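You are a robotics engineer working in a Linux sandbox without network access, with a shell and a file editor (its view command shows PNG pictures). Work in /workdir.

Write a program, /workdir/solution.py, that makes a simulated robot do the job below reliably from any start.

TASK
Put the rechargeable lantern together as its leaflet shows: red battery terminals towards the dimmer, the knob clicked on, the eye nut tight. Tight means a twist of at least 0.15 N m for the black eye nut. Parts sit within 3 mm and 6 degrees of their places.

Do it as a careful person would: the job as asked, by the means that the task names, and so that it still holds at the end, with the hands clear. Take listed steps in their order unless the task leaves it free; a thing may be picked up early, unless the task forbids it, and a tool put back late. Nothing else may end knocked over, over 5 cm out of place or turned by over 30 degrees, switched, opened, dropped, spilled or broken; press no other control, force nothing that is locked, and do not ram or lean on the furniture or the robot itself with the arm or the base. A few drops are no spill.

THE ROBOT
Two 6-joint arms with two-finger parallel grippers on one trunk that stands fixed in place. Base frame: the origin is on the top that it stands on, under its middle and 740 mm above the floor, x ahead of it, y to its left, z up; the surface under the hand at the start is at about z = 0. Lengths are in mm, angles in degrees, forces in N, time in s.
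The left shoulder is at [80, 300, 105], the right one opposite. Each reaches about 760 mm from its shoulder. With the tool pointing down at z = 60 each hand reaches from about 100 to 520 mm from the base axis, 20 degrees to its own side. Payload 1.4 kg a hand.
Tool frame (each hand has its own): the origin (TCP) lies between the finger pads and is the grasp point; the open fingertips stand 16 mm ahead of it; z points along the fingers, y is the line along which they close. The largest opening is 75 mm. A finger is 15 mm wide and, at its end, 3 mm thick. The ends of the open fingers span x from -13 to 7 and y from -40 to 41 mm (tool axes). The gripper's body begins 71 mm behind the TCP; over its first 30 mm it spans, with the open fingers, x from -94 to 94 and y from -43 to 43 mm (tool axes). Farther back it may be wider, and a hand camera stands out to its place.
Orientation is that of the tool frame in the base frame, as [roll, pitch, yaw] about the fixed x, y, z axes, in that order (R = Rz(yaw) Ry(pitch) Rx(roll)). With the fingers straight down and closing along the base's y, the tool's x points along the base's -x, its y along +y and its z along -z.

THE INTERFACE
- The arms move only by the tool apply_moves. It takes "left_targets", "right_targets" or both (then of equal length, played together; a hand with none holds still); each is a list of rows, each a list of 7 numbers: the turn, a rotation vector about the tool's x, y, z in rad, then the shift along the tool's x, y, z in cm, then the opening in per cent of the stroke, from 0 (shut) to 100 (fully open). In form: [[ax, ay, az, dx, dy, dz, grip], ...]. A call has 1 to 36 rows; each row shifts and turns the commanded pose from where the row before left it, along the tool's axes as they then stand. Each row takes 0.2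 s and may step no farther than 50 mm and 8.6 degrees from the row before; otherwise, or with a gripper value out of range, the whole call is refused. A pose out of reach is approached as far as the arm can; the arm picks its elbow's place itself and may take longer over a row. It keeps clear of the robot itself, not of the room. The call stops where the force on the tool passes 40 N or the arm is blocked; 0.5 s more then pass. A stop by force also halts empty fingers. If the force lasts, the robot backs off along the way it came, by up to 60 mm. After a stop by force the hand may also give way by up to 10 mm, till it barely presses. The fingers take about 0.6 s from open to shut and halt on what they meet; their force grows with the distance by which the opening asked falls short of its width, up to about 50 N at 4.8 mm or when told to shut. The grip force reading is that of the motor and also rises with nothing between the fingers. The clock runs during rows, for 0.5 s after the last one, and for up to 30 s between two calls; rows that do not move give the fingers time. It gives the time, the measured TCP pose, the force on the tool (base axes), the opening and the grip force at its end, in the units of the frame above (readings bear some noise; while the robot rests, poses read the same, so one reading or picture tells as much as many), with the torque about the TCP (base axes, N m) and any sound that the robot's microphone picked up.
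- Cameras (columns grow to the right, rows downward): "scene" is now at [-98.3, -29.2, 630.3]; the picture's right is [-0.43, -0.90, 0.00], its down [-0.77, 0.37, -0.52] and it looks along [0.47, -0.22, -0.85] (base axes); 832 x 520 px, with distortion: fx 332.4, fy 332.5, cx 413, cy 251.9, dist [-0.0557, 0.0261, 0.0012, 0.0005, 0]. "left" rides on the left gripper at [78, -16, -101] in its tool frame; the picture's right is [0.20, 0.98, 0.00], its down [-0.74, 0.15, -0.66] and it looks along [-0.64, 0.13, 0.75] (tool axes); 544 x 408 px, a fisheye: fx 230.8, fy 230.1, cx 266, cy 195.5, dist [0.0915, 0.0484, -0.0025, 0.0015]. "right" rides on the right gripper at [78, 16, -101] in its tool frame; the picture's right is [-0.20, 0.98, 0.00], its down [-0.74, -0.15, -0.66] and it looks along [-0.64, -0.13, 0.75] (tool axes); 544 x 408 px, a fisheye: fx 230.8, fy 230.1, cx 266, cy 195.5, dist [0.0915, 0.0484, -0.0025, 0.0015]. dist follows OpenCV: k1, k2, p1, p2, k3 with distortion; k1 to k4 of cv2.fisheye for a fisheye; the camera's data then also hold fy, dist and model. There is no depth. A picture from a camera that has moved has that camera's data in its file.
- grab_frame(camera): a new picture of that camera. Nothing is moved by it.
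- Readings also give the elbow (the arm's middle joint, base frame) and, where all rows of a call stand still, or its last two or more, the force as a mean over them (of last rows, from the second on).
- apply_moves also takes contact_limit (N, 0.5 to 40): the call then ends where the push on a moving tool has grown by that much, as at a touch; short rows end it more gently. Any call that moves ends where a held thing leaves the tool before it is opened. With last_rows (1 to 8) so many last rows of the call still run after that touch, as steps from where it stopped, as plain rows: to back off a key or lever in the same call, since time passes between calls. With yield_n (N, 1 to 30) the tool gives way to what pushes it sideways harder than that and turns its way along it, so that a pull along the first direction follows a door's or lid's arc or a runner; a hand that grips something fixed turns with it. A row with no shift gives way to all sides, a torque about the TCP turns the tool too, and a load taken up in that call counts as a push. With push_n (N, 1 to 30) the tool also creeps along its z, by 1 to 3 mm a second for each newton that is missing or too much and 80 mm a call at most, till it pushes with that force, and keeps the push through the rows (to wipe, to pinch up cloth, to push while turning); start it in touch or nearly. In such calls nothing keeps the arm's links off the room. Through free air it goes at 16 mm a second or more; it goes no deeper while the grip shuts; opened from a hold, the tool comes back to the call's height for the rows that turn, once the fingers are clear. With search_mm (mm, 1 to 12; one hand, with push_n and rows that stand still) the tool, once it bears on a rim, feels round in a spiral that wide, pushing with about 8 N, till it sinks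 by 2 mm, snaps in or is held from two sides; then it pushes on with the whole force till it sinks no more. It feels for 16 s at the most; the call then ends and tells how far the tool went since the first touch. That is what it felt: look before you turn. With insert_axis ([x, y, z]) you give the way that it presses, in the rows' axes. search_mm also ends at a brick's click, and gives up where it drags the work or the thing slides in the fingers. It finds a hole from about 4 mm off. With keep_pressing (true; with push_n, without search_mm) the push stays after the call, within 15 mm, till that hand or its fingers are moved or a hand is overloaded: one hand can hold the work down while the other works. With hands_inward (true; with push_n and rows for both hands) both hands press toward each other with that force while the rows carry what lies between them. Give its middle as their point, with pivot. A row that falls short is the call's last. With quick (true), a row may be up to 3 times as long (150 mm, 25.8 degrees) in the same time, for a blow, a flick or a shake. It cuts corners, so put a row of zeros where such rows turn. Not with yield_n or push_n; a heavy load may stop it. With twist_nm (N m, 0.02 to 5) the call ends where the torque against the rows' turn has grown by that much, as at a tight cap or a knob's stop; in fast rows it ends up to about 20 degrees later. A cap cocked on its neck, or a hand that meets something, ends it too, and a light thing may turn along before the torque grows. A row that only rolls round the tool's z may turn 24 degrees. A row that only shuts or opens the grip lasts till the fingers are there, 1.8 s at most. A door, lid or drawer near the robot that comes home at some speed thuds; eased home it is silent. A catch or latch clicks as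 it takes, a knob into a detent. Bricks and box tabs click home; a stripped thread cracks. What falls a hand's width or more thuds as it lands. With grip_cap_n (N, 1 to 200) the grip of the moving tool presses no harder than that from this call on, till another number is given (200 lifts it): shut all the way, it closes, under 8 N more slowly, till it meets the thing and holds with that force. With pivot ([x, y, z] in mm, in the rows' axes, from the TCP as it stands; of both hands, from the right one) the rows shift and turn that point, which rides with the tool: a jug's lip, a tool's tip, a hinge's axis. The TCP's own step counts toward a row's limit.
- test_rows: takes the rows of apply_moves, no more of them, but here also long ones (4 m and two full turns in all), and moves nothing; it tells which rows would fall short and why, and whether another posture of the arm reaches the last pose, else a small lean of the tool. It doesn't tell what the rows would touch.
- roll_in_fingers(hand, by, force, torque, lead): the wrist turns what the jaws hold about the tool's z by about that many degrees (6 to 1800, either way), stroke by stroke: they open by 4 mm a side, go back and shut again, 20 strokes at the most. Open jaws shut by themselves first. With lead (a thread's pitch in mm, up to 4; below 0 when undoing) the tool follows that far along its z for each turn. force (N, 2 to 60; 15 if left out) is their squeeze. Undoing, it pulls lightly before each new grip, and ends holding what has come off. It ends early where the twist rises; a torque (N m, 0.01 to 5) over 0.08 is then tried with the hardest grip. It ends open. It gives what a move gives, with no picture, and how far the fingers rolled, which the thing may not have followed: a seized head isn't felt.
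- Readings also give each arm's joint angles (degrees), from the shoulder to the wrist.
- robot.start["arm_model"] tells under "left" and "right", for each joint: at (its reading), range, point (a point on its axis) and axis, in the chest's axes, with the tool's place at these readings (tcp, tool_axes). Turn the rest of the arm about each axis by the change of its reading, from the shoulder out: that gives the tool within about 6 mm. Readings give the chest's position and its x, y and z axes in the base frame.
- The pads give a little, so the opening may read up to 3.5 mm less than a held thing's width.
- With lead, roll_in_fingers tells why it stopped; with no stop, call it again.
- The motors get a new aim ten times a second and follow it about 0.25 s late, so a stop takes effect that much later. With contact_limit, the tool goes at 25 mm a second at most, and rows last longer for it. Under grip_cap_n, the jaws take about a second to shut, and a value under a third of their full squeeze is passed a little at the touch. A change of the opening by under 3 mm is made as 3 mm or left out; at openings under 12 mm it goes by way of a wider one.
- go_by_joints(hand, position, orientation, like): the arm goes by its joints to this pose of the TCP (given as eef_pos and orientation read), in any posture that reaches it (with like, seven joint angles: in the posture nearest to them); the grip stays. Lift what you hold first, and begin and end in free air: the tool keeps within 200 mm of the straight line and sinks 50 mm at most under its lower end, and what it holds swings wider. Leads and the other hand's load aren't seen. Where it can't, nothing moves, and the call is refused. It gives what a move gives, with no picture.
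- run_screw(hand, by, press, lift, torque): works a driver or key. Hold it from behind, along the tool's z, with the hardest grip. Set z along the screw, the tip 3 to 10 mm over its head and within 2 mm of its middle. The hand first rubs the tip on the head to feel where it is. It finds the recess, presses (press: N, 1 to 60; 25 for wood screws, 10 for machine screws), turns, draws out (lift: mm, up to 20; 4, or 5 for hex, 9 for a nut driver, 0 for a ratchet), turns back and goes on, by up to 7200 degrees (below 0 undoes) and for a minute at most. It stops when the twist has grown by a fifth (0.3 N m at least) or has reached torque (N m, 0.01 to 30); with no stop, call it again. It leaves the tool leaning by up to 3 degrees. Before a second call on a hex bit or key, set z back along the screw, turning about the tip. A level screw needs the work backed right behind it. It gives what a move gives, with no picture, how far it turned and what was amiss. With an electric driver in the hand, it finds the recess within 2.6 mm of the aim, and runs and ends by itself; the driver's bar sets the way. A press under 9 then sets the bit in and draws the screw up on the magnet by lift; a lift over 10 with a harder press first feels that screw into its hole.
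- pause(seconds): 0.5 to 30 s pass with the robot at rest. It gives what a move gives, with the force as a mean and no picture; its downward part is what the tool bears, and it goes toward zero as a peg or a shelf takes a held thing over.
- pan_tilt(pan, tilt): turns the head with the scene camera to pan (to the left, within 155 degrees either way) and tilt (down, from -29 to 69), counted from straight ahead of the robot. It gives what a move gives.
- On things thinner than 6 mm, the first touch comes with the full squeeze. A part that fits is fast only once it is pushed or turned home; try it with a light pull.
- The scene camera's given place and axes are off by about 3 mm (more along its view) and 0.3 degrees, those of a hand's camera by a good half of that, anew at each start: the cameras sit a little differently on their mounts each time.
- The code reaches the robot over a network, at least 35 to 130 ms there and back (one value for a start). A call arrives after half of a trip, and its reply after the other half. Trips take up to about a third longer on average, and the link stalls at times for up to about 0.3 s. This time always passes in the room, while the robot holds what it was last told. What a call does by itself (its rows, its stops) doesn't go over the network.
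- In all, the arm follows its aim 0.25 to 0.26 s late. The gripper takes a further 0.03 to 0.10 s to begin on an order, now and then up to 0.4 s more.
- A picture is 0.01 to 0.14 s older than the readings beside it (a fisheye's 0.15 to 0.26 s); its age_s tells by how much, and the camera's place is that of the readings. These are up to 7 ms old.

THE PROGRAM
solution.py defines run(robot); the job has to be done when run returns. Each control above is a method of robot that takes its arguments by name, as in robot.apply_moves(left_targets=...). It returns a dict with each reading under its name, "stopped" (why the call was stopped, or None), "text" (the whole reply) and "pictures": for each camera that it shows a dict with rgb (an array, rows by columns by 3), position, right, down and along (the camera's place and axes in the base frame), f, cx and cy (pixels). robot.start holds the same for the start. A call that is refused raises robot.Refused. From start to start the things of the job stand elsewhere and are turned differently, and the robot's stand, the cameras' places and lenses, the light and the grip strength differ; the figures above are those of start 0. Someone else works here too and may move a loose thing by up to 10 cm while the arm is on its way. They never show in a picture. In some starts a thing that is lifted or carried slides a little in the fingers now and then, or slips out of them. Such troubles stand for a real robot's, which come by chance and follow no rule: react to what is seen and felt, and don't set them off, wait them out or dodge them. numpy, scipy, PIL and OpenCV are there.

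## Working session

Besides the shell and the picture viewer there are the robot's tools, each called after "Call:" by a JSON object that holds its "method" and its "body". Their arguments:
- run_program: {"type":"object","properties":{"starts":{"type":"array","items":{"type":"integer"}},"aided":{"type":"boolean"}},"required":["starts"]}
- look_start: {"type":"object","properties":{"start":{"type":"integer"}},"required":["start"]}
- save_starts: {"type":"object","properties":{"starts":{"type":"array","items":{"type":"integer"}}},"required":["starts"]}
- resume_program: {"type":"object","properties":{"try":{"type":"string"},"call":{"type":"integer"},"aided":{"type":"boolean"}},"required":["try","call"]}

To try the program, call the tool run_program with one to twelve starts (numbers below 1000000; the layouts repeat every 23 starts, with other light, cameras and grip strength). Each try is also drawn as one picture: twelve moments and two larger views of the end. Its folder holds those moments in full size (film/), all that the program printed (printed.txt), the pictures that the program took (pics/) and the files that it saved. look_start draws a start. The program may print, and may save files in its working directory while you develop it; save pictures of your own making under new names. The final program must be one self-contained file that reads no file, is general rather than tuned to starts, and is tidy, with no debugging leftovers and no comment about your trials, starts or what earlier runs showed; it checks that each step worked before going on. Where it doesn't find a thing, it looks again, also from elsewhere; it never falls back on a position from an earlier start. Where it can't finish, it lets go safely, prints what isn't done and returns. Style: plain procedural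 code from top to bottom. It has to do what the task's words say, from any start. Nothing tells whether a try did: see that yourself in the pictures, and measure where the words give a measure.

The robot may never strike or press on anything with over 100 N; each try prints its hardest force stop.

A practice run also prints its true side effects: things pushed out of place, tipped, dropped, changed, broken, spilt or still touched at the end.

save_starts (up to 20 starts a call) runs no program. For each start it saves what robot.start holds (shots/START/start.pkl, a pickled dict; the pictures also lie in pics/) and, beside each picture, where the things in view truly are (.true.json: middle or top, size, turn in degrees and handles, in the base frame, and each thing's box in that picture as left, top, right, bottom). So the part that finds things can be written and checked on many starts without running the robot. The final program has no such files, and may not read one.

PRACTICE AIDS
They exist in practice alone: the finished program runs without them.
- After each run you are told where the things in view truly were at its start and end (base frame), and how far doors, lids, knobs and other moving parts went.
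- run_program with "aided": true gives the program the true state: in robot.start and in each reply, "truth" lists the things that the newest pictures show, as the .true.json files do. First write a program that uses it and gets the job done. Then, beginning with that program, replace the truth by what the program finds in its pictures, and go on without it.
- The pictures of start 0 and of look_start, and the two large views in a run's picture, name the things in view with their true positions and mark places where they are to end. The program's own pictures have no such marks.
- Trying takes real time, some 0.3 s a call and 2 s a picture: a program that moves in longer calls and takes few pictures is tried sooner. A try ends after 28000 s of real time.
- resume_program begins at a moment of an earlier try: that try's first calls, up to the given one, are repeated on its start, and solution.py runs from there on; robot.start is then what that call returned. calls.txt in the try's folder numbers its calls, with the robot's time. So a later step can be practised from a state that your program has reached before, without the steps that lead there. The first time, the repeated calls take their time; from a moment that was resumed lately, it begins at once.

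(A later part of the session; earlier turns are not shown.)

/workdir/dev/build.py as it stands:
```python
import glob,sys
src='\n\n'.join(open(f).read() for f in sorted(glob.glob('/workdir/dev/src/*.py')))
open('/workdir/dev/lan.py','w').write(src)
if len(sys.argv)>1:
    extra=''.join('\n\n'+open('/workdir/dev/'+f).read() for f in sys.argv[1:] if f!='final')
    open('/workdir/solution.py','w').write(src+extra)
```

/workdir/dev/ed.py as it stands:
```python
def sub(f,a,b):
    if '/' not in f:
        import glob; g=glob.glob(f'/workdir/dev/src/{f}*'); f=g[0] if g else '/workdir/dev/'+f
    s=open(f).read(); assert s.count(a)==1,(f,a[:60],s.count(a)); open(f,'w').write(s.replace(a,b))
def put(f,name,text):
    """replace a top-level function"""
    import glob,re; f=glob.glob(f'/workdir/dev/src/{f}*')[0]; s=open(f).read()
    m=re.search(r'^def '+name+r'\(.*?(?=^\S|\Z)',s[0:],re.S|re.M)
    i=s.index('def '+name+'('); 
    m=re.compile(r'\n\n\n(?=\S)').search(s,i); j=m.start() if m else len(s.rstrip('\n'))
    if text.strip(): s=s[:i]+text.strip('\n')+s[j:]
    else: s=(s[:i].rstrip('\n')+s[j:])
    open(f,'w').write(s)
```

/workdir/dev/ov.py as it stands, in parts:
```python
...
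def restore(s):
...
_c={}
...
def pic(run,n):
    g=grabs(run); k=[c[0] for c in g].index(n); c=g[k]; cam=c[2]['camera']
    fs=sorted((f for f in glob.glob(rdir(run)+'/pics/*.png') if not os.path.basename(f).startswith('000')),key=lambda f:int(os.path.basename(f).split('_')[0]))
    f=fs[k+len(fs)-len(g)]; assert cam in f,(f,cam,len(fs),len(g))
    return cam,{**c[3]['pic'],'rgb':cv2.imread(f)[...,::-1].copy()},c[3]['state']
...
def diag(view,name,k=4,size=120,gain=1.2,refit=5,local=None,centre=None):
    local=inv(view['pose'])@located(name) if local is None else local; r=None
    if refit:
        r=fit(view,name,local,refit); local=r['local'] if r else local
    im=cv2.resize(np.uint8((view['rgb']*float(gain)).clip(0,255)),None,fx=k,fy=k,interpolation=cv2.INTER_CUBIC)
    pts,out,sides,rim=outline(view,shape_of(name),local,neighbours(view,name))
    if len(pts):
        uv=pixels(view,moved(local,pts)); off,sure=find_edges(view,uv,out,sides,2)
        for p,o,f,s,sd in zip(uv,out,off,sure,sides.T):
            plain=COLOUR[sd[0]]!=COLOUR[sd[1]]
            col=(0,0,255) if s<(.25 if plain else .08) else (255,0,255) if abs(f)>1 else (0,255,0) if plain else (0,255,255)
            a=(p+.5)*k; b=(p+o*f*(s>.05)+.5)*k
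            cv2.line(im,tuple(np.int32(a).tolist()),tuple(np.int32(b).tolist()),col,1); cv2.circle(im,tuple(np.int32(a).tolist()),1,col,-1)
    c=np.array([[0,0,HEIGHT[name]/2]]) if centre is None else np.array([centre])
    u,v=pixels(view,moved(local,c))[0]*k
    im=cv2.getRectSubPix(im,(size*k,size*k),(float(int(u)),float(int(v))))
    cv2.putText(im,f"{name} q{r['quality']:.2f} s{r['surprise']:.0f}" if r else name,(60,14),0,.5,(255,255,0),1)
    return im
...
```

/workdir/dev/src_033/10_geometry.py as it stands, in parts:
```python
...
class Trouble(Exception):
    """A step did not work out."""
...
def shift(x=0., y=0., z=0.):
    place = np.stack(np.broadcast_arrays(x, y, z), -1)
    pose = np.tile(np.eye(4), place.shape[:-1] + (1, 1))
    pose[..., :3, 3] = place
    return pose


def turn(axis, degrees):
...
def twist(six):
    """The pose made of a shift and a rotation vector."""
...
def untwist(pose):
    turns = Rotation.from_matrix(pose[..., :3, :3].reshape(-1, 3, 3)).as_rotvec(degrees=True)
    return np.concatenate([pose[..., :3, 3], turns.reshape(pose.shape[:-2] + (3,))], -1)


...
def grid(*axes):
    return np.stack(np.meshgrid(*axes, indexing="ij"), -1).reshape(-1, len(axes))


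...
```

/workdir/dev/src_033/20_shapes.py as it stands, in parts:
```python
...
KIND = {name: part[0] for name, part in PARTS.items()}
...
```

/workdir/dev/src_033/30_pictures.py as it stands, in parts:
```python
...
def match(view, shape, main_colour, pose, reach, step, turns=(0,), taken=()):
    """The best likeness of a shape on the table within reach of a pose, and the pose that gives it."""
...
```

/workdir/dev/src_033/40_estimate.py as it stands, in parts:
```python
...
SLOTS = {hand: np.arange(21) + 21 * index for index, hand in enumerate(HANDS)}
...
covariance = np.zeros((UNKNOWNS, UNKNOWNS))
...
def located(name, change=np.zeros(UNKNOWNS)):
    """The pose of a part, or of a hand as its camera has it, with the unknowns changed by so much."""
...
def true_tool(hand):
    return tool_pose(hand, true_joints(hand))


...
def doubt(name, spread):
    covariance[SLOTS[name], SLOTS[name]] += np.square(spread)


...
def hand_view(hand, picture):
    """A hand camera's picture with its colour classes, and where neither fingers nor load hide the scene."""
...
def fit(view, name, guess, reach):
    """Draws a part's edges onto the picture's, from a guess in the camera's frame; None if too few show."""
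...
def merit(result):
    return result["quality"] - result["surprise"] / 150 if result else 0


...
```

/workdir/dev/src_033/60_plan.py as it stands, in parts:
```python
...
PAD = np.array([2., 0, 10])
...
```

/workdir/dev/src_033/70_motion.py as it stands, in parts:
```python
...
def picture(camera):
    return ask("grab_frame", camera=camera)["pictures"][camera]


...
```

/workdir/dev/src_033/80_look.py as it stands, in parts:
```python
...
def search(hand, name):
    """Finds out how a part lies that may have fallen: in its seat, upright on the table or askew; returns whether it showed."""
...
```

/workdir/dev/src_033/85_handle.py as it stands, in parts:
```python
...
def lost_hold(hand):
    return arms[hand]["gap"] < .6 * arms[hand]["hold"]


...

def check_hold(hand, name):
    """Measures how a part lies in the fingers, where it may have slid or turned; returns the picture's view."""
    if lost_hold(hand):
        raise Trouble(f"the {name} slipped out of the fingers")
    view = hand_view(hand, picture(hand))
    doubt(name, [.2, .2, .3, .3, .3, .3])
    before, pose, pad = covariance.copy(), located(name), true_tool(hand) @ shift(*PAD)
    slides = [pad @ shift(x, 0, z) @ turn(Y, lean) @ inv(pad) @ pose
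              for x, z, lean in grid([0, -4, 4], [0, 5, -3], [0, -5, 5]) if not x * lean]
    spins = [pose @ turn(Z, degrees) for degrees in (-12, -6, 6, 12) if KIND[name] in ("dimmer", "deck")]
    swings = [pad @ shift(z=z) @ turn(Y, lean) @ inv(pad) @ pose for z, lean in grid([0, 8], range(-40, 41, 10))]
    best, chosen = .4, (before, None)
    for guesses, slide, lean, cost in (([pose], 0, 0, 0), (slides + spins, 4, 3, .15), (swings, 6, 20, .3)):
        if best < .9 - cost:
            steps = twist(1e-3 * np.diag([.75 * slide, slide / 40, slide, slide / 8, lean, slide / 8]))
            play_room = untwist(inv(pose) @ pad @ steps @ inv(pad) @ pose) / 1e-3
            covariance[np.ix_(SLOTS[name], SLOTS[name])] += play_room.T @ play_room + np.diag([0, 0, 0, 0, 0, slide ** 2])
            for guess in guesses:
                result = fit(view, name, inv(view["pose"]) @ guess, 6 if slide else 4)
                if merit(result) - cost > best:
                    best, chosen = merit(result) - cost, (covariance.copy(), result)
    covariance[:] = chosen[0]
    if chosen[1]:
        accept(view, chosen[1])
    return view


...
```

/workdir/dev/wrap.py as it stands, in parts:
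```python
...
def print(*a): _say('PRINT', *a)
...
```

```bash
cd /workdir/dev && cat src/70_motion*.py
```

```text
# ---------------------------------------------------------------- moving the arms

STIFFNESS = np.array([80., 80, 80, 10, 10, 10])  # N m per radian
FRICTION = np.array([.4, .64, .5, .38, .42, .35])  # degrees by which a joint trails its command

link = {"heard": ""}  # the robot, its last reply, and the sounds since they were last asked for


def read_pose(reply, hand):
    pose = shift(*reply[hand + "_eef_pos"])
    pose[:3, :3] = Rotation.from_euler("xyz", reply[hand + "_orientation"], degrees=True).as_matrix()
    return pose


def connect(robot):
    link.update(robot=robot, reply=robot.start)
    for hand in HANDS:
        tool, gap = read_pose(robot.start, hand), robot.start[hand + "_finger_gap"]
        joints = read_joints(hand, tool)
        arms[hand].update({"joints": joints, "trail": joints, "command": joints, "gap": gap, "opening": min(100, gap / .75),
                           "lead": np.array([-FRICTION, FRICTION]), "calibrated": False, "in step": True, "barred": [],
                           "mount": inv(tool) @ camera_pose(robot.start["pictures"][hand])})
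        doubt(hand, np.r_[np.repeat([0, POSTURE_SPREAD], 6), CAMERA_SPREAD, FOOTING_SPREAD, FOOTING_SPREAD, 0])
        doubt_offsets(hand)
        align_camera(hand, robot.start["pictures"][hand])


def ask(control, **arguments):
    try:
        return getattr(link["robot"], control)(**arguments)
    except link["robot"].Refused as refusal:
        raise Trouble(f"the robot refused {control}: {refusal}")


def call(control, **arguments):
    reply = link["reply"] = ask(control, **arguments)
    for hand in HANDS:
        note_joints(hand, read_pose(reply, hand))
        arms[hand]["gap"] = reply[hand + "_finger_gap"]
    link["heard"] += str(reply.get("heard") or "")
    return reply


def picture(camera):
    return ask("grab_frame", camera=camera)["pictures"][camera]


def rows_through(hand, joints):
    poses = tool_pose(hand, joints)
    steps = untwist(inv(poses[:-1]) @ poses[1:])
    rows = np.c_[np.radians(steps[:, 3:]), steps[:, :3] / 10, np.full(len(steps), arms[hand]["opening"])]
    return {hand + "_targets": rows.tolist()}


def falls_short(hand, joints, reply):
    """Whether the robot says that a row is out of its reach; the first such posture is barred from now on."""
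    row = re.search(r"(?:out of reach|would fall short).*?row (\d+)", reply["text"])
    if row:
        arms[hand]["barred"].append(joints[int(row[1])] + offsets(hand))
    return bool(row)


def passable(hand, path):
    """Asks the robot whether the arm can go through these true joint angles."""
    joints = path[np.int32(np.linspace(0, len(path) - 1, 36))] - offsets(hand)
    joints = np.r_[[arms[hand]["command"]], joints.clip(JOINT_LOW + .2, JOINT_HIGH - .2)]
    return not falls_short(hand, joints, ask("test_rows", **rows_through(hand, joints)))


def play(hand, joints, **options):
    """Commands these joint angles row by row; returns whether the robot went through them all."""
    arm, path = arms[hand], [arms[hand]["command"]]
    for after in np.clip(joints, JOINT_LOW + .2, JOINT_HIGH - .2):
        step = untwist(inv(tool_pose(hand, path[-1])) @ tool_pose(hand, after))
        pieces = 1 + int(max(norm(step[:3]) / 40, norm(step[3:]) / 7))
        path += list(np.linspace(path[-1], after, pieces + 1)[1:])
    for first in range(0, len(path) - 1, 36):
        chunk = np.array(path[first:first + 37])
        for row in chunk:
            arm["trail"] = np.clip(arm["trail"], row - arm["lead"][1] - .4, row - arm["lead"][0] + .4)
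        reply = call("apply_moves", **rows_through(hand, chunk), **options)
        if falls_short(hand, chunk, reply) or reply["stopped"]:
            for side in HANDS:
                lead = 0 if reply["stopped"] else arms[side]["lead"].mean(0)
                arms[side].update({"command": read_joints(side, read_pose(reply, side)) + lead, "in step": False})
            if not reply["stopped"]:
                fall_in(hand)
            elif "left the tool" not in reply["stopped"]:
                arm["barred"].append(true_joints(hand))
            return False
        arm["command"] = chunk[-1]
    return True


def fall_in(hand):
    """Tells the robot outright which pose an arm is to hold, since a call that ended early leaves that unsure."""
    pose = shift(*-footing(hand)) @ tool_pose(hand, arms[hand]["command"])
    angles = Rotation.from_matrix(pose[:3, :3]).as_euler("xyz", degrees=True)
    with contextlib.suppress(Trouble):
        reply = call("go_by_joints", hand=hand, position=pose[:3, 3].tolist(), orientation=angles.tolist(),
                     like=link["reply"][hand + "_joint angles"])
        arms[hand]["in step"] = not reply["stopped"]


def set_gap(hand, gap, **options):
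    arms[hand]["opening"] = float(np.clip(gap / .75, 0, 100))
    play(hand, [arms[hand]["command"]] * (7 if options else 2), **options)


def follow(hand, path, free=True):
    """Takes the arm through true joint angles, leading each joint by its friction, which free moves measure."""
    arm, commands = arms[hand], []
    start = at = arm["joints"]
    lead, way = arm["command"] - at, np.zeros(6)
    for goal in np.array(path) - offsets(hand):
        moving = abs(goal - at) > .025
        way, at = np.where(moving, np.sign(goal - at), way), np.where(moving, goal, at)
        lead = np.where(way == 0, lead, np.where(way > 0, arm["lead"][1], arm["lead"][0]))
        commands.append(at + lead)
    if not play(hand, commands + commands[-1:]):
        raise Trouble(f"the {hand} hand was stopped: {link['reply']['stopped'] or 'out of reach'}")
    if free:
        arm["in step"] &= abs(at - arm["joints"]).max() < 2.5
        missed = ((at - arm["joints"]) * abs(way)).clip(-1, 1)
        shared = np.where(abs(at - start) > 3, 1, .35)
        arm["lead"] += missed * [np.where(way < 0, .9, shared), np.where(way > 0, .9, shared)]
        width = np.clip(arm["lead"][1] - arm["lead"][0], FRICTION, 4 * FRICTION)
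        arm["lead"] = arm["lead"].mean(0).clip(-2.5, 2.5) + np.array([-width, width]) / 2


def eased(count):
    share = np.arange(1, count + 1) / count
    return share * share * (3 - 2 * share)


def travel(hand, goal, descent=0):
    """Takes the arm to a posture from which the tool can then go straight down by so much."""
    onward = arm_joints(hand, shift(z=np.linspace(0, -descent, 2 + int(descent / 3))) @ tool_pose(hand, goal))
    if not arms[hand]["in step"]:
        fall_in(hand)
    for _ in range(3):
        path = joint_path(route(hand, goal), .25)
        if passable(hand, np.r_[path[::4], onward]):
            rows = 4 + len(path) // (13 if parts_on(hand) else 17)
            return follow(hand, path[np.int32(np.round(eased(rows) * (len(path) - 1)))])
        if abs(onward - arms[hand]["barred"][-1]).max(1).min() < 2:
            break
    raise Trouble(f"the {hand} arm would meet the robot")


def line_to(hand, start, goal, step=6):
    """The joint angles along a straight line of the tool."""
    way = untwist(inv(start) @ goal)
    shares = eased(1 + int(1.5 * max(norm(way[:3]), 3 * norm(way[3:])) / step))
    joints = arm_joints(hand, start @ twist(shares[:, None] * way))
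    if joint_room(joints - offsets(hand)).min() < -1.5:
        raise Trouble(f"the {hand} hand cannot reach that far")
    return joints


def glide(hand, goal, step=9, free=True):
    follow(hand, line_to(hand, true_tool(hand), goal, step), free)


def reachable(hand, path):
    """As much of a path as the arm can follow."""
    return path[:np.append(joint_room(path - offsets(hand)) > -1.5, False).argmin()]


def lift(hand, height, free=True):
    """Takes the hand straight up by so much, or as far as it reaches."""
    path = reachable(hand, arm_joints(hand, shift(z=height * eased(1 + int(height / 6))) @ true_tool(hand)))
    if len(path):
        follow(hand, path, free)


def settle(hand, goal, within, point=(0, 0, 10)):
    """Brings a point of the tool to within so much of where it has to be."""
    for moves in range(4):
        error = untwist(inv(goal @ shift(*point)) @ true_tool(hand) @ shift(*point))
        if norm(error[:3]) < within and norm(error[3:]) < .25 + within / 2:
            return
        if moves > 1 and norm(error[:3]) > 8 or moves and "leant on" in link["reply"]["text"]:
            arms[hand]["barred"].append(true_joints(hand))
            raise Trouble(f"something is in the {hand} hand's way")
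        glide(hand, goal)


def strain(hand, joints, newtons):
    """How far the commands must run ahead of these postures for the pads to press straight down."""
    heights = (tool_pose(hand, joints[..., None, :] + np.r_[np.zeros((1, 6)), 1e-3 * np.eye(6)]) @ shift(*PAD))[..., Z, 3]
    return -newtons * np.degrees(np.degrees(heights[..., 1:] - heights[..., :1])) / STIFFNESS


def press_along(hand, path, newtons, **options):
    """Takes the arm through true joint angles while it presses down; returns whether it went all the way."""
    way, lead = (np.gradient(path, axis=0) / .1).clip(-1, 1), arms[hand]["lead"]
    commands = path - offsets(hand) + lead.mean(0) + way * (lead[1] - lead[0]) / 2 + strain(hand, path, newtons)
    return play(hand, commands, **options)


def relax(hand):
    play(hand, np.linspace(arms[hand]["command"], arms[hand]["joints"] + arms[hand]["lead"].mean(0), 4)[1:])
```

```bash
cd /workdir/dev && cat > tl2.py <<'E'
import glob,re,sys,collections
for r in sys.argv[1:]:
  for d in sorted(glob.glob(f'/workdir/runs/{int(r):03d}_*')):
    try: L=open(d+'/log.txt').read().split('\n')
    except: continue
    stage=''
    for i,l in enumerate(L):
        m=re.match(r'\[ *(\d+)\] *(pick|approach_seat|line_up|push_in|put_down)\(',l)
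        if m: stage=m[2]
        m=re.search(r'\[ *(\d+)\] *check_hold\(\w+,([\w ]+)\).* (q\S+ s\S+) d\[([^\]]*)\] held \[([^\]]*)\] mid \[([^\]]*)\](.*)',l)
        if m:
            v=[float(x) for x in m[4].split()]
            t=re.search(r'TRUE \[([^\]]*)\]',l)
            e=[round(float(a)-float(b)) for a,b in zip(m[6].split(),t[1].split(','))] if t else None
            if sum(x*x for x in v[:3])**.5>3: print(d[-12:].replace('_start','_'),m[1],stage,m[2].split()[-1],m[3],[round(x) for x in v],'err',pe,'>',e)
            pe=e
E
python3 tl2.py 31 32 33
```

```text
031_161 201 push_in dimmer q0.85 s10 [0, -8, -1, -8, 0, 0] err [3, 2, 0] > [0, -2, -1]
031_163 127 approach_seat battery q0.84 s5 [-1, 2, -3, 4, 1, 0] err [0, 1, 1] > [-1, 2, 0]
031_163 188 push_in dimmer q0.81 s6 [0, 4, 0, -4, 0, -1] err [1, 0, -1] > [5, -5, 0]
031_164 236 push_in dimmer q0.77 s3 [0, -3, 1, -5, 0, -1] err [0, 0, 0] > [-1, -2, 1]
031_164 389 put_down reflector q0.70 s2 [3, 1, -1, 1, -3, -1] err [1, -1, -1] > [3, 0, -1]
031_165 114 line_up battery q0.83 s2 [0, 0, 3, 0, -1, 2] err [-2, 0, 5] > [-2, 1, 5]
031_165 128 push_in battery q0.66 s2 [-1, 0, -5, 0, -1, 0] err [-2, 1, 5] > [-1, 1, -1]
031_165 204 line_up dimmer q0.68 s5 [0, 4, -1, 5, 0, 3] err [0, 2, 0] > [-2, 2, 2]
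031_165 558 approach_seat hood q0.75 s3 [-1, -1, -5, -3, 2, 0] err [-1, 0, 0] > [1, 2, 4]
031_173 81 put_down battery q0.91 s5 [-2, 0, -3, 0, 6, 0] err [1, -2, 1] > [2, 0, 1]
031_173 155 put_down battery q0.85 s3 [0, 2, -5, 2, 0, 0] err [0, -5, -1] > [-1, -1, -4]
031_173 586 approach_seat globe q0.79 s4 [1, -1, -3, -1, -2, -1] err [-2, -3, -1] > [-1, -3, 1]
031_177 77 put_down battery q0.85 s4 [0, 2, -5, 4, 0, 0] err [5, 1, 0] > [7, -4, 4]
031_177 292 push_in dimmer q0.83 s2 [0, 5, -1, 3, 0, 0] err [5, -1, 0] > [6, -3, -1]
031_177 479 approach_seat reflector q0.87 s2 [1, -1, -4, 1, 1, 0] err [6, -2, 0] > [5, -2, 1]
031_177 603 approach_seat hood q0.84 s4 [0, 1, -6, 3, -1, -1] err [6, -5, 1] > [6, -2, 1]
031_179 196 pick dimmer q0.76 s12 [1, -1, -6, 1, 1, -12] err [1, -1, -1] > [5, -1, -5]
031_180 185 approach_seat battery q0.90 s2 [-3, 0, -2, 0, 2, -1] err [0, -1, 2] > [4, -2, -1]
032_190 775 put_down globe q0.63 s5 [-1, 0, -6, 0, 0, -1] err [-1, 1, 0] > [-1, -3, 2]
032_191 323 push_in dimmer q0.86 s7 [0, 7, -1, 6, 0, 0] err [2, 1, 0] > [-2, 1, -1]
032_192 573 line_up globe q0.76 s10 [-2, -1, -9, -1, 2, 2] err [3, 2, -2] > [1, 1, 0]
032_198 67 push_in battery q0.69 s1 [0, 2, 4, 1, 0, 1] err [2, 6, 2] > [1, 2, 4]
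032_201 50 put_down base q0.89 s3 [-1, -1, -6, 0, 0, 3] err [-2, 1, 0] > [-1, -4, 2]
032_201 298 push_in dimmer q0.85 s5 [0, -4, 1, -6, 0, -3] err [-1, -2, 1] > [-2, -4, 2]
032_201 549 push_in globe q0.80 s4 [1, -6, -1, -2, -1, 1] err [-1, -3, 1] > [1, -8, -1]
033_207 207 line_up dimmer q0.88 s7 [1, 4, -2, 6, -1, 1] err [1, 1, 0] > [1, 3, 0]
033_207 566 pick globe q0.54 s20 [-3, -1, 1, 0, 1, 0] err [1, -2, 1] > [-2, -3, 1]
033_208 522 approach_seat globe q0.70 s9 [-3, 0, -10, 0, 2, 2] err [3, -1, 13] > [2, -2, 3]
033_209 180 line_up dimmer q0.69 s2 [0, -3, 2, -4, 0, 0] err [0, 0, 0] > [-1, 1, 2]
033_209 201 push_in dimmer q0.88 s3 [0, -4, -2, -4, 0, 0] err [-1, 1, 2] > [-3, 3, -1]
033_212 56 approach_seat battery q0.79 s11 [0, 4, -3, 10, 0, 0] err [3, 3, 1] > [5, 3, 3]
033_212 512 line_up globe q0.77 s2 [-2, 0, -3, 0, 0, 2] err [2, -1, 2] > [0, 2, 1]
033_218 306 approach_seat reflector q0.89 s4 [-7, -3, 1, 0, -1, 0] err [4, 2, 0] > [-2, 0, 4]
033_219 224 push_in dimmer q0.76 s7 [0, -7, -1, 3, 0, 0] err [0, -2, 0] > [-4, -9, -1]
033_222 224 push_in dimmer q0.82 s8 [0, 4, 1, -3, 0, 2] err [1, 0, 0] > [-1, 5, 1]
033_223 521 approach_seat column q0.84 s18 [-2, 1, -8, 1, -2, -4] err [2, -2, 6] > [1, -1, 0]
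```

```bash
cd /workdir/dev && grep -n "def lowest" -A12 src/50_room*.py; grep -n "def grounded" -A10 src/*.py; grep -n "def on_table" -A5 src/*.py; grep -n "def outline" -A62 src/30_pictures*.py; grep -n '"reflector"' src/20_shapes*.py
```

```text
94:def lowest(hand, tools, gap, load=NO_LOAD):
95-    """How low the hand and its load get at these poses of the tool."""
96-    balls = np.r_[hand_balls(hand, gap), load]
97-    return (tools[..., Z, :3] @ balls[:, :3].T + tools[..., Z, 3:] - balls[:, 3] - 4 * (balls[:, 3] > 14)).min(-1)
98-
99-
100-def clearance(hand, joints, gap, solids, load=NO_LOAD, idle=None):
101-    """How near these postures come to the solids, the robot and its idle arm, and how low the hand gets."""
102-    centres, radii, kept_free = body_balls(hand, joints, gap, load)
103-    near = (np.minimum(distance(centres, solids), norm(centres - HEAD, axis=-1) - HEAD_RADIUS) - radii)[..., 3:].min(-1)
104-    robot = ROBOT_SOLIDS + arm_solids(other_hand(hand), arms[other_hand(hand)]["joints"] if idle is None else idle)
105-    as_read = body_balls(hand, joints - offsets(hand), gap, load)[0] - footing(hand)
106-    near = np.minimum(near, 7 + (distance(as_read[..., 5:, :], robot) - kept_free[5:]).min(-1))
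src/52_fallen.py:12:def grounded(name, poses):
src/52_fallen.py-13-    """These poses, raised or lowered until the part just touches the table."""
src/52_fallen.py-14-    faces, paint = SHAPES[KIND[name]]
src/52_fallen.py-15-    return shift(z=-moved(poses, faces[paint != PAINT["eye"], 0])[..., Z].min(-1)) @ poses
src/52_fallen.py-16-
src/52_fallen.py-17-
src/52_fallen.py-18-def rests(name):
src/52_fallen.py-19-    """The poses in which a part lies still on the table with its middle over the origin, upright first."""
src/52_fallen.py-20-    about_x, about_y = np.transpose([(0, 0)] + FALLS.get(KIND[name], []))
src/52_fallen.py-21-    return grounded(name, turn(X, about_x) @ turn(Y, about_y) @ shift(z=-HEIGHT[name] / 2))
src/52_fallen.py-22-
src/52_fallen.py:113:def on_table(name, pose):
src/52_fallen.py-114-    """Whether a part at this pose is too low, and too far from the base and the deck, to lie on anything else."""
src/52_fallen.py-115-    under = [part for part in {"base", "deck"} & set(things) - {name} if norm((located(part) - pose)[:2, 3]) < RADIUS[part]]
src/52_fallen.py-116-    return not under and (pose - grounded(name, pose))[Z, 3] < 9
src/52_fallen.py-117-
src/52_fallen.py-118-
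162:def outline(view, shape, local, others):
163-    """Points along the edges of a shape that should show, with the paints on their two sides."""
164-    faces, paint = posed(local, shape)
165-    facing = -(normals(faces) * faces[:, 0]).sum(1) / (norm(normals(faces), axis=1) * norm(faces[:, 0], axis=1) + 1e-9)
166-    # Seen at a flat angle, a battery's side mirrors the table.
167-    plain = (COLOUR[paint] != "blank") & (facing > .17 * (paint == PAINT["dark blue"]))
168-    face, side, beyond = shape[2].T
169-    keep = plain[face] & ((facing[beyond] <= 0) | (paint[face] < paint[beyond]))
170-    face, side = face[keep], side[keep]
171-    a, b = faces[face, side], faces[face, (side + 1) % 4]
172-    lengths = norm(pixels(view, a) - pixels(view, b), axis=1).clip(1e-6, 300)
173-    ends = np.r_[0, np.cumsum(lengths)]
174-    along = np.arange(.5, ends[-1], max(1.5, ends[-1] / 900))
175-    edge = np.searchsorted(ends, along) - 1
176-    share = (along - ends[edge]) / lengths[edge]
177-    share = share / (share + (1 - share) * (norm(b, axis=1) / norm(a, axis=1))[edge])
178-    points = a[edge] + (b - a)[edge] * share[:, None]
179-    uv, far = pixels(view, points), norm(points, axis=1)
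180-    tangent = pixels(view, points + (b - a)[edge] * 1e-3) - uv
181-    outward = tangent[:, ::-1] * [-1, 1] / (norm(tangent, axis=1, keepdims=True) + 1e-12)
182-    all_faces, all_paint = join((faces, paint), *others)
183-    hit, depth = cast(all_faces, rays(view, np.concatenate([uv + off * outward for off in (-.15, .15, -1.2, 1.2)])))
184-    hit, depth = hit.reshape(4, -1), depth.reshape(4, -1)
185-    sides = np.append(all_paint, PAINT["table"])[hit]
186-    keep = (abs(depth[0] - far) < 12) & (depth[:2].max(0) > far - 2) & (sides[0] == paint[face[edge]]) & (sides[0] != sides[1])
187-    broad = np.where(COLOUR[sides[0]] == COLOUR[sides[1]], sides[2:] == sides[:2], COLOUR[sides[2:]] == COLOUR[sides[:2]])
188-    keep &= broad.all(0) & (sides[1] != PAINT["finger"])
189-    keep &= (uv > 5).all(1) & (uv < np.array(view["rgb"].shape[1::-1]) - 6).all(1) & (points[:, Z] > .3 * far)
190-    rim = (hit[1] < 0) | (hit[1] >= len(faces))
191-    return moved(inv(local), points[keep]), outward[keep], sides[:2, keep], rim[keep]
192-
193-
194-def find_edges(view, uv, outward, sides, reach):
195-    """How far out from each point its edge lies in the picture, in pixels, and how sure that is."""
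196-    def falling(profile, width):
197-        return -gaussian_filter1d(profile, width, axis=1, order=1, mode="nearest")
198-
199-    offsets = np.arange(-reach - 4, reach + 4.1, .5)
200-    lines = uv[:, None] + offsets[:, None] * outward[:, None]
201-    lines = np.stack([lines + across * (outward[:, ::-1] * [-1, 1])[:, None] for across in (-1, 0, 1)])
202-    rgb, row = sample(view["image"], lines).mean(0), np.arange(len(uv))
203-    inner, outer = COLOUR[sides]
204-    profile = np.zeros(rgb.shape[:2])
205-    for colour in sorted((set(inner) | set(outer)) - {"table", "blank"}):
206-        profile += sample(view[colour], lines).mean(0) * (1. * (inner == colour) - (outer == colour))[:, None]
207-    shaded = inner == outer
208-    profile[shaded] = (rgb.mean(2) * np.sign(BRIGHTNESS[sides[0]] - BRIGHTNESS[sides[1]])[:, None] / 90)[shaded]
209-    fall = falling(profile, 1.6)
210-    vague = VAGUE[sides[0]] & ~shaded
211-    fall[vague] = (fall.clip(0) + .45 * norm(falling(rgb, 1.6), axis=2) / (rgb.mean(2) + 30))[vague]
212-    fall *= (fall >= np.roll(fall, 1, 1)) & (fall > np.roll(fall, -1, 1)) & (abs(offsets) <= reach + .5)
213-    at = np.argmax(fall * np.exp(-.5 * (offsets / reach) ** 2), 1).clip(7, len(offsets) - 8)
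214-    sure = ramp(fall[row, at], .012, .07) * np.where(shaded, .3, 1)
215-    fall = falling((rgb * (rgb[row, at - 4] - rgb[row, at + 4])[:, None]).sum(2), 1.2)
216-    at += np.argmax(fall[row[:, None], at[:, None] + np.arange(-3, 4)], 1) - 3
217-    before, peak, after = (fall[row, at + step] for step in (-1, 0, 1))
218-    return offsets[at] + np.clip(.25 * (before - after) / np.minimum(before - 2 * peak + after, -1e-6), -.5, .5), sure
121:    "reflector": lathe((14.4, 0), ("blank", 22, 0), ("blank", 22, 7.5), ("steel", 14.4, 13), ("blank", 14.4, 0)),
150:    "reflector": [(0, 0, 22, FULL, 13)],
164:    "reflector": ("reflector", "steel", (0, 0, 47)),
```

```bash
cd /workdir/dev && cat > e.py <<'E'
from ed import *
put('85','check_hold','''def check_hold(hand, name):
    """Measures how a part lies in the fingers, where it may have slid down or turned; returns the picture's view."""
    if lost_hold(hand):
        raise Trouble(f"the {name} slipped out of the fingers")
    view = hand_view(hand, picture(hand))
    doubt(name, [.2, .2, .3, .3, .3, .3])
    before, pose, tool = covariance.copy(), located(name), true_tool(hand)
    pad = tool @ shift(*PAD) @ turn(Y, np.degrees(np.arctan2(-tool[Z, X], -tool[Z, Z])))
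    slides = [pad @ shift(z=z) @ turn(Y, lean) @ inv(pad) @ pose for z, lean in grid([0, 4, 9, -3], [0, -5, 5])]
    spins = [pose @ turn(Z, degrees) for degrees in (-12, -6, 6, 12) if KIND[name] in ("dimmer", "deck")]
    swings = [pad @ shift(z=z) @ turn(Y, lean) @ inv(pad) @ pose for z, lean in grid([0, 8], range(-40, 41, 10))]
    best, chosen = .4, (before, None)
    for guesses, slide, lean, cost in (([pose], 0, 0, 0), (slides + spins, 4.5, 3, .15), (swings, 6, 20, .3)):
        if best < .9 - cost:
            steps = twist(1e-3 * np.diag([slide / 4, slide / 40, slide, slide / 8, lean, slide / 8]))
            play_room = untwist(inv(pose) @ pad @ steps @ inv(pad) @ pose) / 1e-3
            covariance[np.ix_(SLOTS[name], SLOTS[name])] += play_room.T @ play_room + np.diag([0, 0, 0, 0, 0, slide ** 2])
            for guess in guesses:
                result = fit(view, name, inv(view["pose"]) @ guess, 6 if slide else 4)
                if merit(result) - cost > best:
                    best, chosen = merit(result) - cost, (covariance.copy(), result)
    covariance[:] = chosen[0]
    if chosen[1]:
        accept(view, chosen[1])
    return view
''')
E
python3 e.py; python3 build.py; cat > ch.py <<'E'
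from ov import *
import re
np.set_printoptions(precision=1,suppress=True,linewidth=170)
part=int(sys.argv[1])
dirs=[d for r in sys.argv[2:] for d in sorted(glob.glob(f'/workdir/runs/{int(r):03d}_*'))][part::2]
acc=L.accept; last={}
def accept(v,r): last['r']=r; acc(v,r)
L.accept=accept
for d in dirs:
    stage=''
    for l in open(d+'/log.txt'):
        m=re.match(r'\[ *(\d+)\] *(pick|approach_seat|line_up|push_in|put_down)\(',l)
        if m: stage=m[2]
        m=re.search(r'\[ *(\d+)\] *check_hold\((\w+),([\w ]+)\) -> \w+ (NOFIT|q\S+ s\S+ d\[([^\]]*)\])',l)
        if not m: continue
        v=np.array([float(x) for x in m[5].split()]) if m[5] else np.zeros(6)
        if m[5] and norm(v[:3])<1.8 and norm(v[3:])<4: continue
        cam,p,s=pic(d,int(m[1])); restore(s); L.picture=lambda c:p; last.clear()
        L.check_hold(m[2],m[3]); r=last.get('r')
        w=r['change'][SLOTS[m[3]]] if r else np.zeros(6)
        print(d[-12:].replace('_start','_'),m[1],stage,m[3].split()[-1],m[4][:9],v,'>',f"q{r['quality']:.2f} s{r['surprise']:.0f}" if r else 'NOFIT',w,'DIFF'*bool(norm((v-w)[:3])>1.2 or norm((v-w)[3:])>3),flush=True)
    import ov; ov._c.clear()
E
(python3 ch.py 0 31 32 33 > /workdir/tmp/ch0.txt 2>&1 & python3 ch.py 1 31 32 33 > /workdir/tmp/ch1.txt 2>&1; wait); cat /workdir/tmp/ch?.txt | wc -l; grep -h DIFF /workdir/tmp/ch?.txt
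```

```text
67
031_161 201 push_in dimmer q0.85 s10 [-0.1 -8.1 -0.6 -8.  -0.1 -0.1] > q0.69 s14 [ 0.2 -0.1  0.8 -1.   0.   0. ] DIFF
031_163 127 approach_seat battery q0.84 s5  [-0.5  2.2 -2.6  4.5  0.7 -0.1] > q0.82 s9 [-0.2 -0.  -0.5  0.9 -0.1 -0.2] DIFF
031_163 188 push_in dimmer q0.81 s6  [-0.   4.4  0.4 -3.6  0.4 -1.2] > q0.72 s18 [-0.1 -0.2  0.9 -1.   0.2 -0. ] DIFF
031_165 128 push_in battery q0.66 s2  [-0.9  0.1 -5.   0.1 -1.4 -0. ] > q0.59 s1 [ 0.3  0.  -5.1  0.  -0.8 -0. ] DIFF
031_165 204 line_up dimmer q0.68 s5  [-0.3  3.6 -1.1  5.2  0.3  2.6] > q0.54 s8 [ 0.1 -0.2 -0.9  0.4  0.2 -0.1] DIFF
031_177 148 approach_seat battery q0.84 s4  [-0.3 -1.9 -1.2 -4.1  0.7 -0. ] > q0.77 s5 [ 0.1  0.1 -0.2 -0.7  0.2 -0.2] DIFF
031_177 292 push_in dimmer q0.83 s2  [ 0.   4.6 -1.1  2.7  0.1  0.3] > q0.76 s3 [-0.1  2.6 -1.5  3.   0.1  0.7] DIFF
032_189 55 pick battery q0.85 s22 [ 1.3  1.6  0.6  1.6 -1.4 -0. ] > q0.79 s3 [-0.3  0.4  0.7  0.4  0.2 -0.2] DIFF
032_191 323 push_in dimmer q0.86 s7  [ 0.1  6.8 -0.9  6.5  0.2  0. ] > q0.67 s9 [-0.1  0.1  0.6  0.9  0.   0. ] DIFF
032_193 223 push_in dimmer q0.74 s7  [ 0.4  2.2  1.2 -5.1  0.1  0.7] > q0.54 s3 [-0.   0.1  0.5  0.3 -0.1  0. ] DIFF
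032_201 549 push_in globe q0.80 s4  [ 0.5 -6.4 -1.1 -1.7 -0.8  1.4] > q0.61 s0 [-0.1 -0.   0.  -0.   0.   0.1] DIFF
033_207 221 push_in dimmer q0.76 s4  [-0.1  0.4  0.5 -4.7  0.6 -2.3] > q0.67 s16 [-0.  -0.3  0.7 -2.2  0.4 -0.5] DIFF
033_209 180 line_up dimmer q0.69 s2  [ 0.1 -2.6  1.9 -4.2 -0.1  0.3] > q0.49 s1 [ 0.2  0.   0.  -0.1 -0.2 -0.2] DIFF
033_211 252 push_in dimmer q0.77 s3  [ 0.1 -1.2  0.7  3.9  0.1 -1.5] > q0.73 s2 [ 0.   1.8  1.3  4.4  0.  -0.8] DIFF
033_218 306 approach_seat reflector q0.89 s4  [-7.1 -2.5  1.   0.1 -1.2 -0.1] > q0.71 s1 [-0.7  0.1  0.2  0.2 -0.5 -0.3] DIFF
033_222 224 push_in dimmer q0.82 s8  [ 0.5  3.6  0.7 -3.2 -0.1  2.1] > q0.79 s2 [ 0.2 -2.4  1.8 -3.9 -0.3  1.3] DIFF
031_164 236 push_in dimmer q0.77 s3  [ 0.  -3.   1.3 -4.8  0.1 -0.7] > q0.84 s7 [ 0.1 -4.4 -1.4 -7.1  0.   0.4] DIFF
031_164 389 put_down reflector q0.70 s2  [ 2.6  0.8 -1.3  1.1 -3.3 -0.9] > q0.51 s1 [ 0.1  0.1  0.1  0.2 -0.2  0. ] DIFF
031_172 314 line_up knob q0.80 s3  [ 0.5  2.5 -1.2 -2.1 -0.7  3.5] > q0.49 s1 [-0.  -0.1  0.1 -0.1 -0.2  0. ] DIFF
032_190 104 pick battery q0.81 s17 [ 1.4  1.2  0.8  1.4 -1.   0.3] > q0.83 s1 [ 0.6 -0.5  0.1 -0.3 -0.   0.1] DIFF
032_190 775 put_down globe q0.63 s5  [-1.1 -0.1 -6.3 -0.5  0.  -1.3] > q0.63 s4 [-0.9 -0.3 -6.4 -0.5  0.1  1.7] DIFF
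032_198 67 push_in battery q0.69 s1  [ 0.1  1.9  3.5  0.7 -0.2  0.6] > q0.64 s0 [ 0.   0.1  1.4  0.1 -0.   0.1] DIFF
032_198 184 line_up dimmer q0.67 s6  [-0.  -0.1  0.8  6.1  0.1 -4.6] > q0.66 s6 [ 0.   2.5 -0.8  6.9 -0.2  2.7] DIFF
032_203 345 line_up battery q0.81 s1  [ 0.3 -0.1  2.8 -0.1 -0.5  0.4] > q0.82 s2 [ 0.6 -0.5  2.9 -0.  -1.   4.7] DIFF
033_208 522 approach_seat globe q0.70 s9  [ -2.8  -0.1 -10.2   0.    1.6   2.4] > q0.81 s9 [ -0.5  -0.  -13.2   0.1   0.    1.7] DIFF
033_210 444 line_up dimmer q0.78 s6  [ 0.2  1.2  1.  -5.3  0.1  0.4] > q0.74 s4 [ 0.1 -1.8  1.5 -5.2 -0.  -2.7] DIFF
033_219 224 push_in dimmer q0.76 s7  [-0.1 -6.9 -1.   3.1  0.1 -0.3] > q0.70 s4 [ 0.1 -0.1  1.1  3.3  0.4 -1.8] DIFF
033_229 229 line_up dimmer q0.79 s8  [ 0.4  0.3  1.5 -6.  -0.1 -3. ] > q0.57 s0 [ 0.  -0.  -0.  -0.1  0.   0. ] DIFF
```

```bash
cd /workdir/dev && for a in "031_start165 204" "033_start209 180" "033_start229 229" "031_start172 314" "031_start163 127" "031_start177 148" "032_start198 184" "033_start210 444" "031_start161 201" "032_start191 323"; do set -- $a; grep -h "check_hold" /workdir/runs/$1/log.txt | grep -B1 -A1 "^\[ *$2\]" | sed 's/  */ /g; s/check_hold//; s/held.*yaw/yaw/' | cut -c1-200; echo; done
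```

```text
[ 199] (left,dimmer) -> left q0.82 s1 d[-0.04 -0.12 -0.02 0.3 0.08 0.01] yaw -22 tilt 0.3 TRUE [146.0, 122.0, 191.0] 159.0 1
[ 204] (left,dimmer) -> left q0.68 s5 d[-0.28 3.62 -1.15 5.2 0.34 2.56] yaw -19 tilt 5.6 TRUE [200.0, 75.0, 44.0] 159.0 3
[ 255] (left,dimmer) -> left q0.74 s12 d[ 0.11 2.04 1.01 1.93 -0.4 -0.37] yaw -19 tilt 1.8 TRUE [197.0, 74.0, 32.0] 159.0 2

[ 174] (right,dimmer) -> right q0.72 s2 d[ 0.18 -0.31 0.01 -0.41 0.04 0.01] yaw -137 tilt 1.0 TRUE [352.0, -167.0, 77.0] -137.0 1
[ 180] (right,dimmer) -> right q0.69 s2 d[ 0.05 -2.6 1.91 -4.18 -0.1 0.35] yaw -138 tilt 4.3 TRUE [355.0, -166.0, 47.0] -138.0 1
[ 201] (right,dimmer) -> right q0.88 s3 d[-0.21 -4.06 -2.12 -3.92 0.14 0.15] yaw -138 tilt 4.0 TRUE [354.0, -165.0, 32.0] -138.0 5

[ 222] (right,dimmer) -> right q0.77 s1 d[ 0.03 -0.09 -0.07 -0.57 0.12 -0.08] yaw -139 tilt 1.5 TRUE [359.0, -92.0, 78.0] 41.0 1
[ 229] (right,dimmer) -> right q0.79 s8 d[ 0.39 0.27 1.48 -6.04 -0.12 -3.03] yaw -142 tilt 6.4 TRUE [358.0, -94.0, 47.0] 42.0 1
[ 269] (right,dimmer) -> right q0.78 s0 d[ 0.08 -0.24 0.06 0.49 -0.13 -0.22] yaw -140 tilt 0.8 TRUE [355.0, -94.0, 33.0] 42.0 7

[ 309] (right,knob) -> right q0.56 s1 d[ 0.1 0.04 0.28 -0.07 0.02 -0. ] yaw -64 tilt 0.8 TRUE [297.0, -172.0, 177.0] 167.0 2
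[ 314] (right,knob) -> right q0.80 s3 d[ 0.45 2.5 -1.22 -2.06 -0.69 3.46] yaw -61 tilt 2.7 TRUE [351.0, -172.0, 72.0] 166.0 0
[ 325] (right,knob) -> right q0.51 s0 d[-0.03 0.79 -0.19 0.04 -0.17 -0.36] yaw -65 tilt 1.1 TRUE [350.0, -171.0, 56.0] 163.0 4

[ 123] (right,second battery) -> right q0.83 s2 d[ 0.8 -0.01 -0.01 -0.12 -0.51 -0.3 ] yaw 0 tilt 0.8 TRUE [303.0, -80.0, 71.0] 0.0 0
[ 127] (right,second battery) -> right q0.84 s5 d[-0.54 2.23 -2.59 4.46 0.73 -0.05] yaw -138 tilt 4.2 TRUE [401.0, -183.0, 63.0] -139.0 5
[ 132] (right,second battery) -> right q0.90 s2 d[-0.27 0.01 0.3 0.15 0.29 0.08] yaw -138 tilt 0.3 TRUE [403.0, -181.0, 40.0] -138.0 1

[ 144] (right,first battery) -> right q0.78 s4 d[-0.73 -0.31 0.26 0.3 0.74 -0.71] yaw 179 tilt 0.6 TRUE [135.0, 21.0, 71.0] 179.0 0
[ 148] (right,first battery) -> right q0.84 s4 d[-0.34 -1.89 -1.24 -4.09 0.74 -0.04] yaw 23 tilt 4.4 TRUE [438.0, -31.0, 68.0] 23.0 5
[ 153] (right,first battery) -> right q0.92 s9 d[ 0.57 -0.22 -0.21 -0.3 -0.68 -0.01] yaw 22 tilt 0.5 TRUE [389.0, -29.0, 39.0] 23.0 1

[ 179] (left,dimmer) -> left q0.72 s2 d[ 0.02 0.21 0.03 0.48 -0.22 -0.24] yaw -49 tilt 1.5 TRUE [267.0, -31.0, 83.0] 131.0 2
[ 184] (left,dimmer) -> left q0.67 s6 d[-0.01 -0.05 0.76 6.1 0.15 -4.56] yaw -54 tilt 6.2 TRUE [264.0, -28.0, 47.0] 130.0 1
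[ 222] (left,dimmer) -> left q0.78 s4 d[ 0.03 -1.99 0.42 -2.21 0.11 -0.2 ] yaw -51 tilt 3.0 TRUE [266.0, -26.0, 33.0] 133.0 7

[ 438] (right,dimmer) -> right q0.77 s0 d[ 0. -0.21 0.09 -0.08 0.14 -0.03] yaw -108 tilt 1.2 TRUE [303.0, -137.0, 188.0] -108.0 1
[ 444] (right,dimmer) -> right q0.78 s6 d[ 0.23 1.2 0.99 -5.27 0.13 0.41] yaw -108 tilt 5.3 TRUE [353.0, -193.0, 48.0] -108.0 0
[ 457] (right,dimmer) -> right q0.78 s0 d[ 0.01 -0.42 0.19 0.12 0.04 0.08] yaw -108 tilt 0.8 TRUE [353.0, -190.0, 32.0] -108.0 6

[ 190] (right,dimmer) -> right q0.70 s4 d[ 0.13 -0.13 0.52 -0.19 -0.12 0.04] yaw -28 tilt 0.5 TRUE [354.0, -190.0, 46.0] 152.0 0
[ 201] (right,dimmer) -> right q0.85 s10 d[-0.15 -8.06 -0.59 -7.95 -0.05 -0.12] yaw -29 tilt 7.5 TRUE [356.0, -191.0, 31.0] 152.0 1
[ 222] (right,deck) -> right q0.94 s1 d[-0.03 0.32 0.18 -0.02 0.07 -0.59] yaw -72 tilt 0.4 TRUE [218.0, 8.0, 65.0] -71.0 0

[ 312] (right,dimmer) -> right q0.79 s8 d[-0.06 0.24 0.78 0.38 0.1 -0.02] yaw 94 tilt 0.6 TRUE [388.0, -80.0, 49.0] 95.0 1
[ 323] (right,dimmer) -> right q0.86 s7 d[ 0.11 6.79 -0.93 6.49 0.21 0.04] yaw 94 tilt 6.0 TRUE [389.0, -79.0, 31.0] 95.0 0
[ 346] (left,deck) -> left q0.95 s15 d[-0.06 0.05 -0.29 -0.04 0.23 -3.11] yaw 114 tilt 0.7 TRUE [413.0, 335.0, 68.0] 114.0 1
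```

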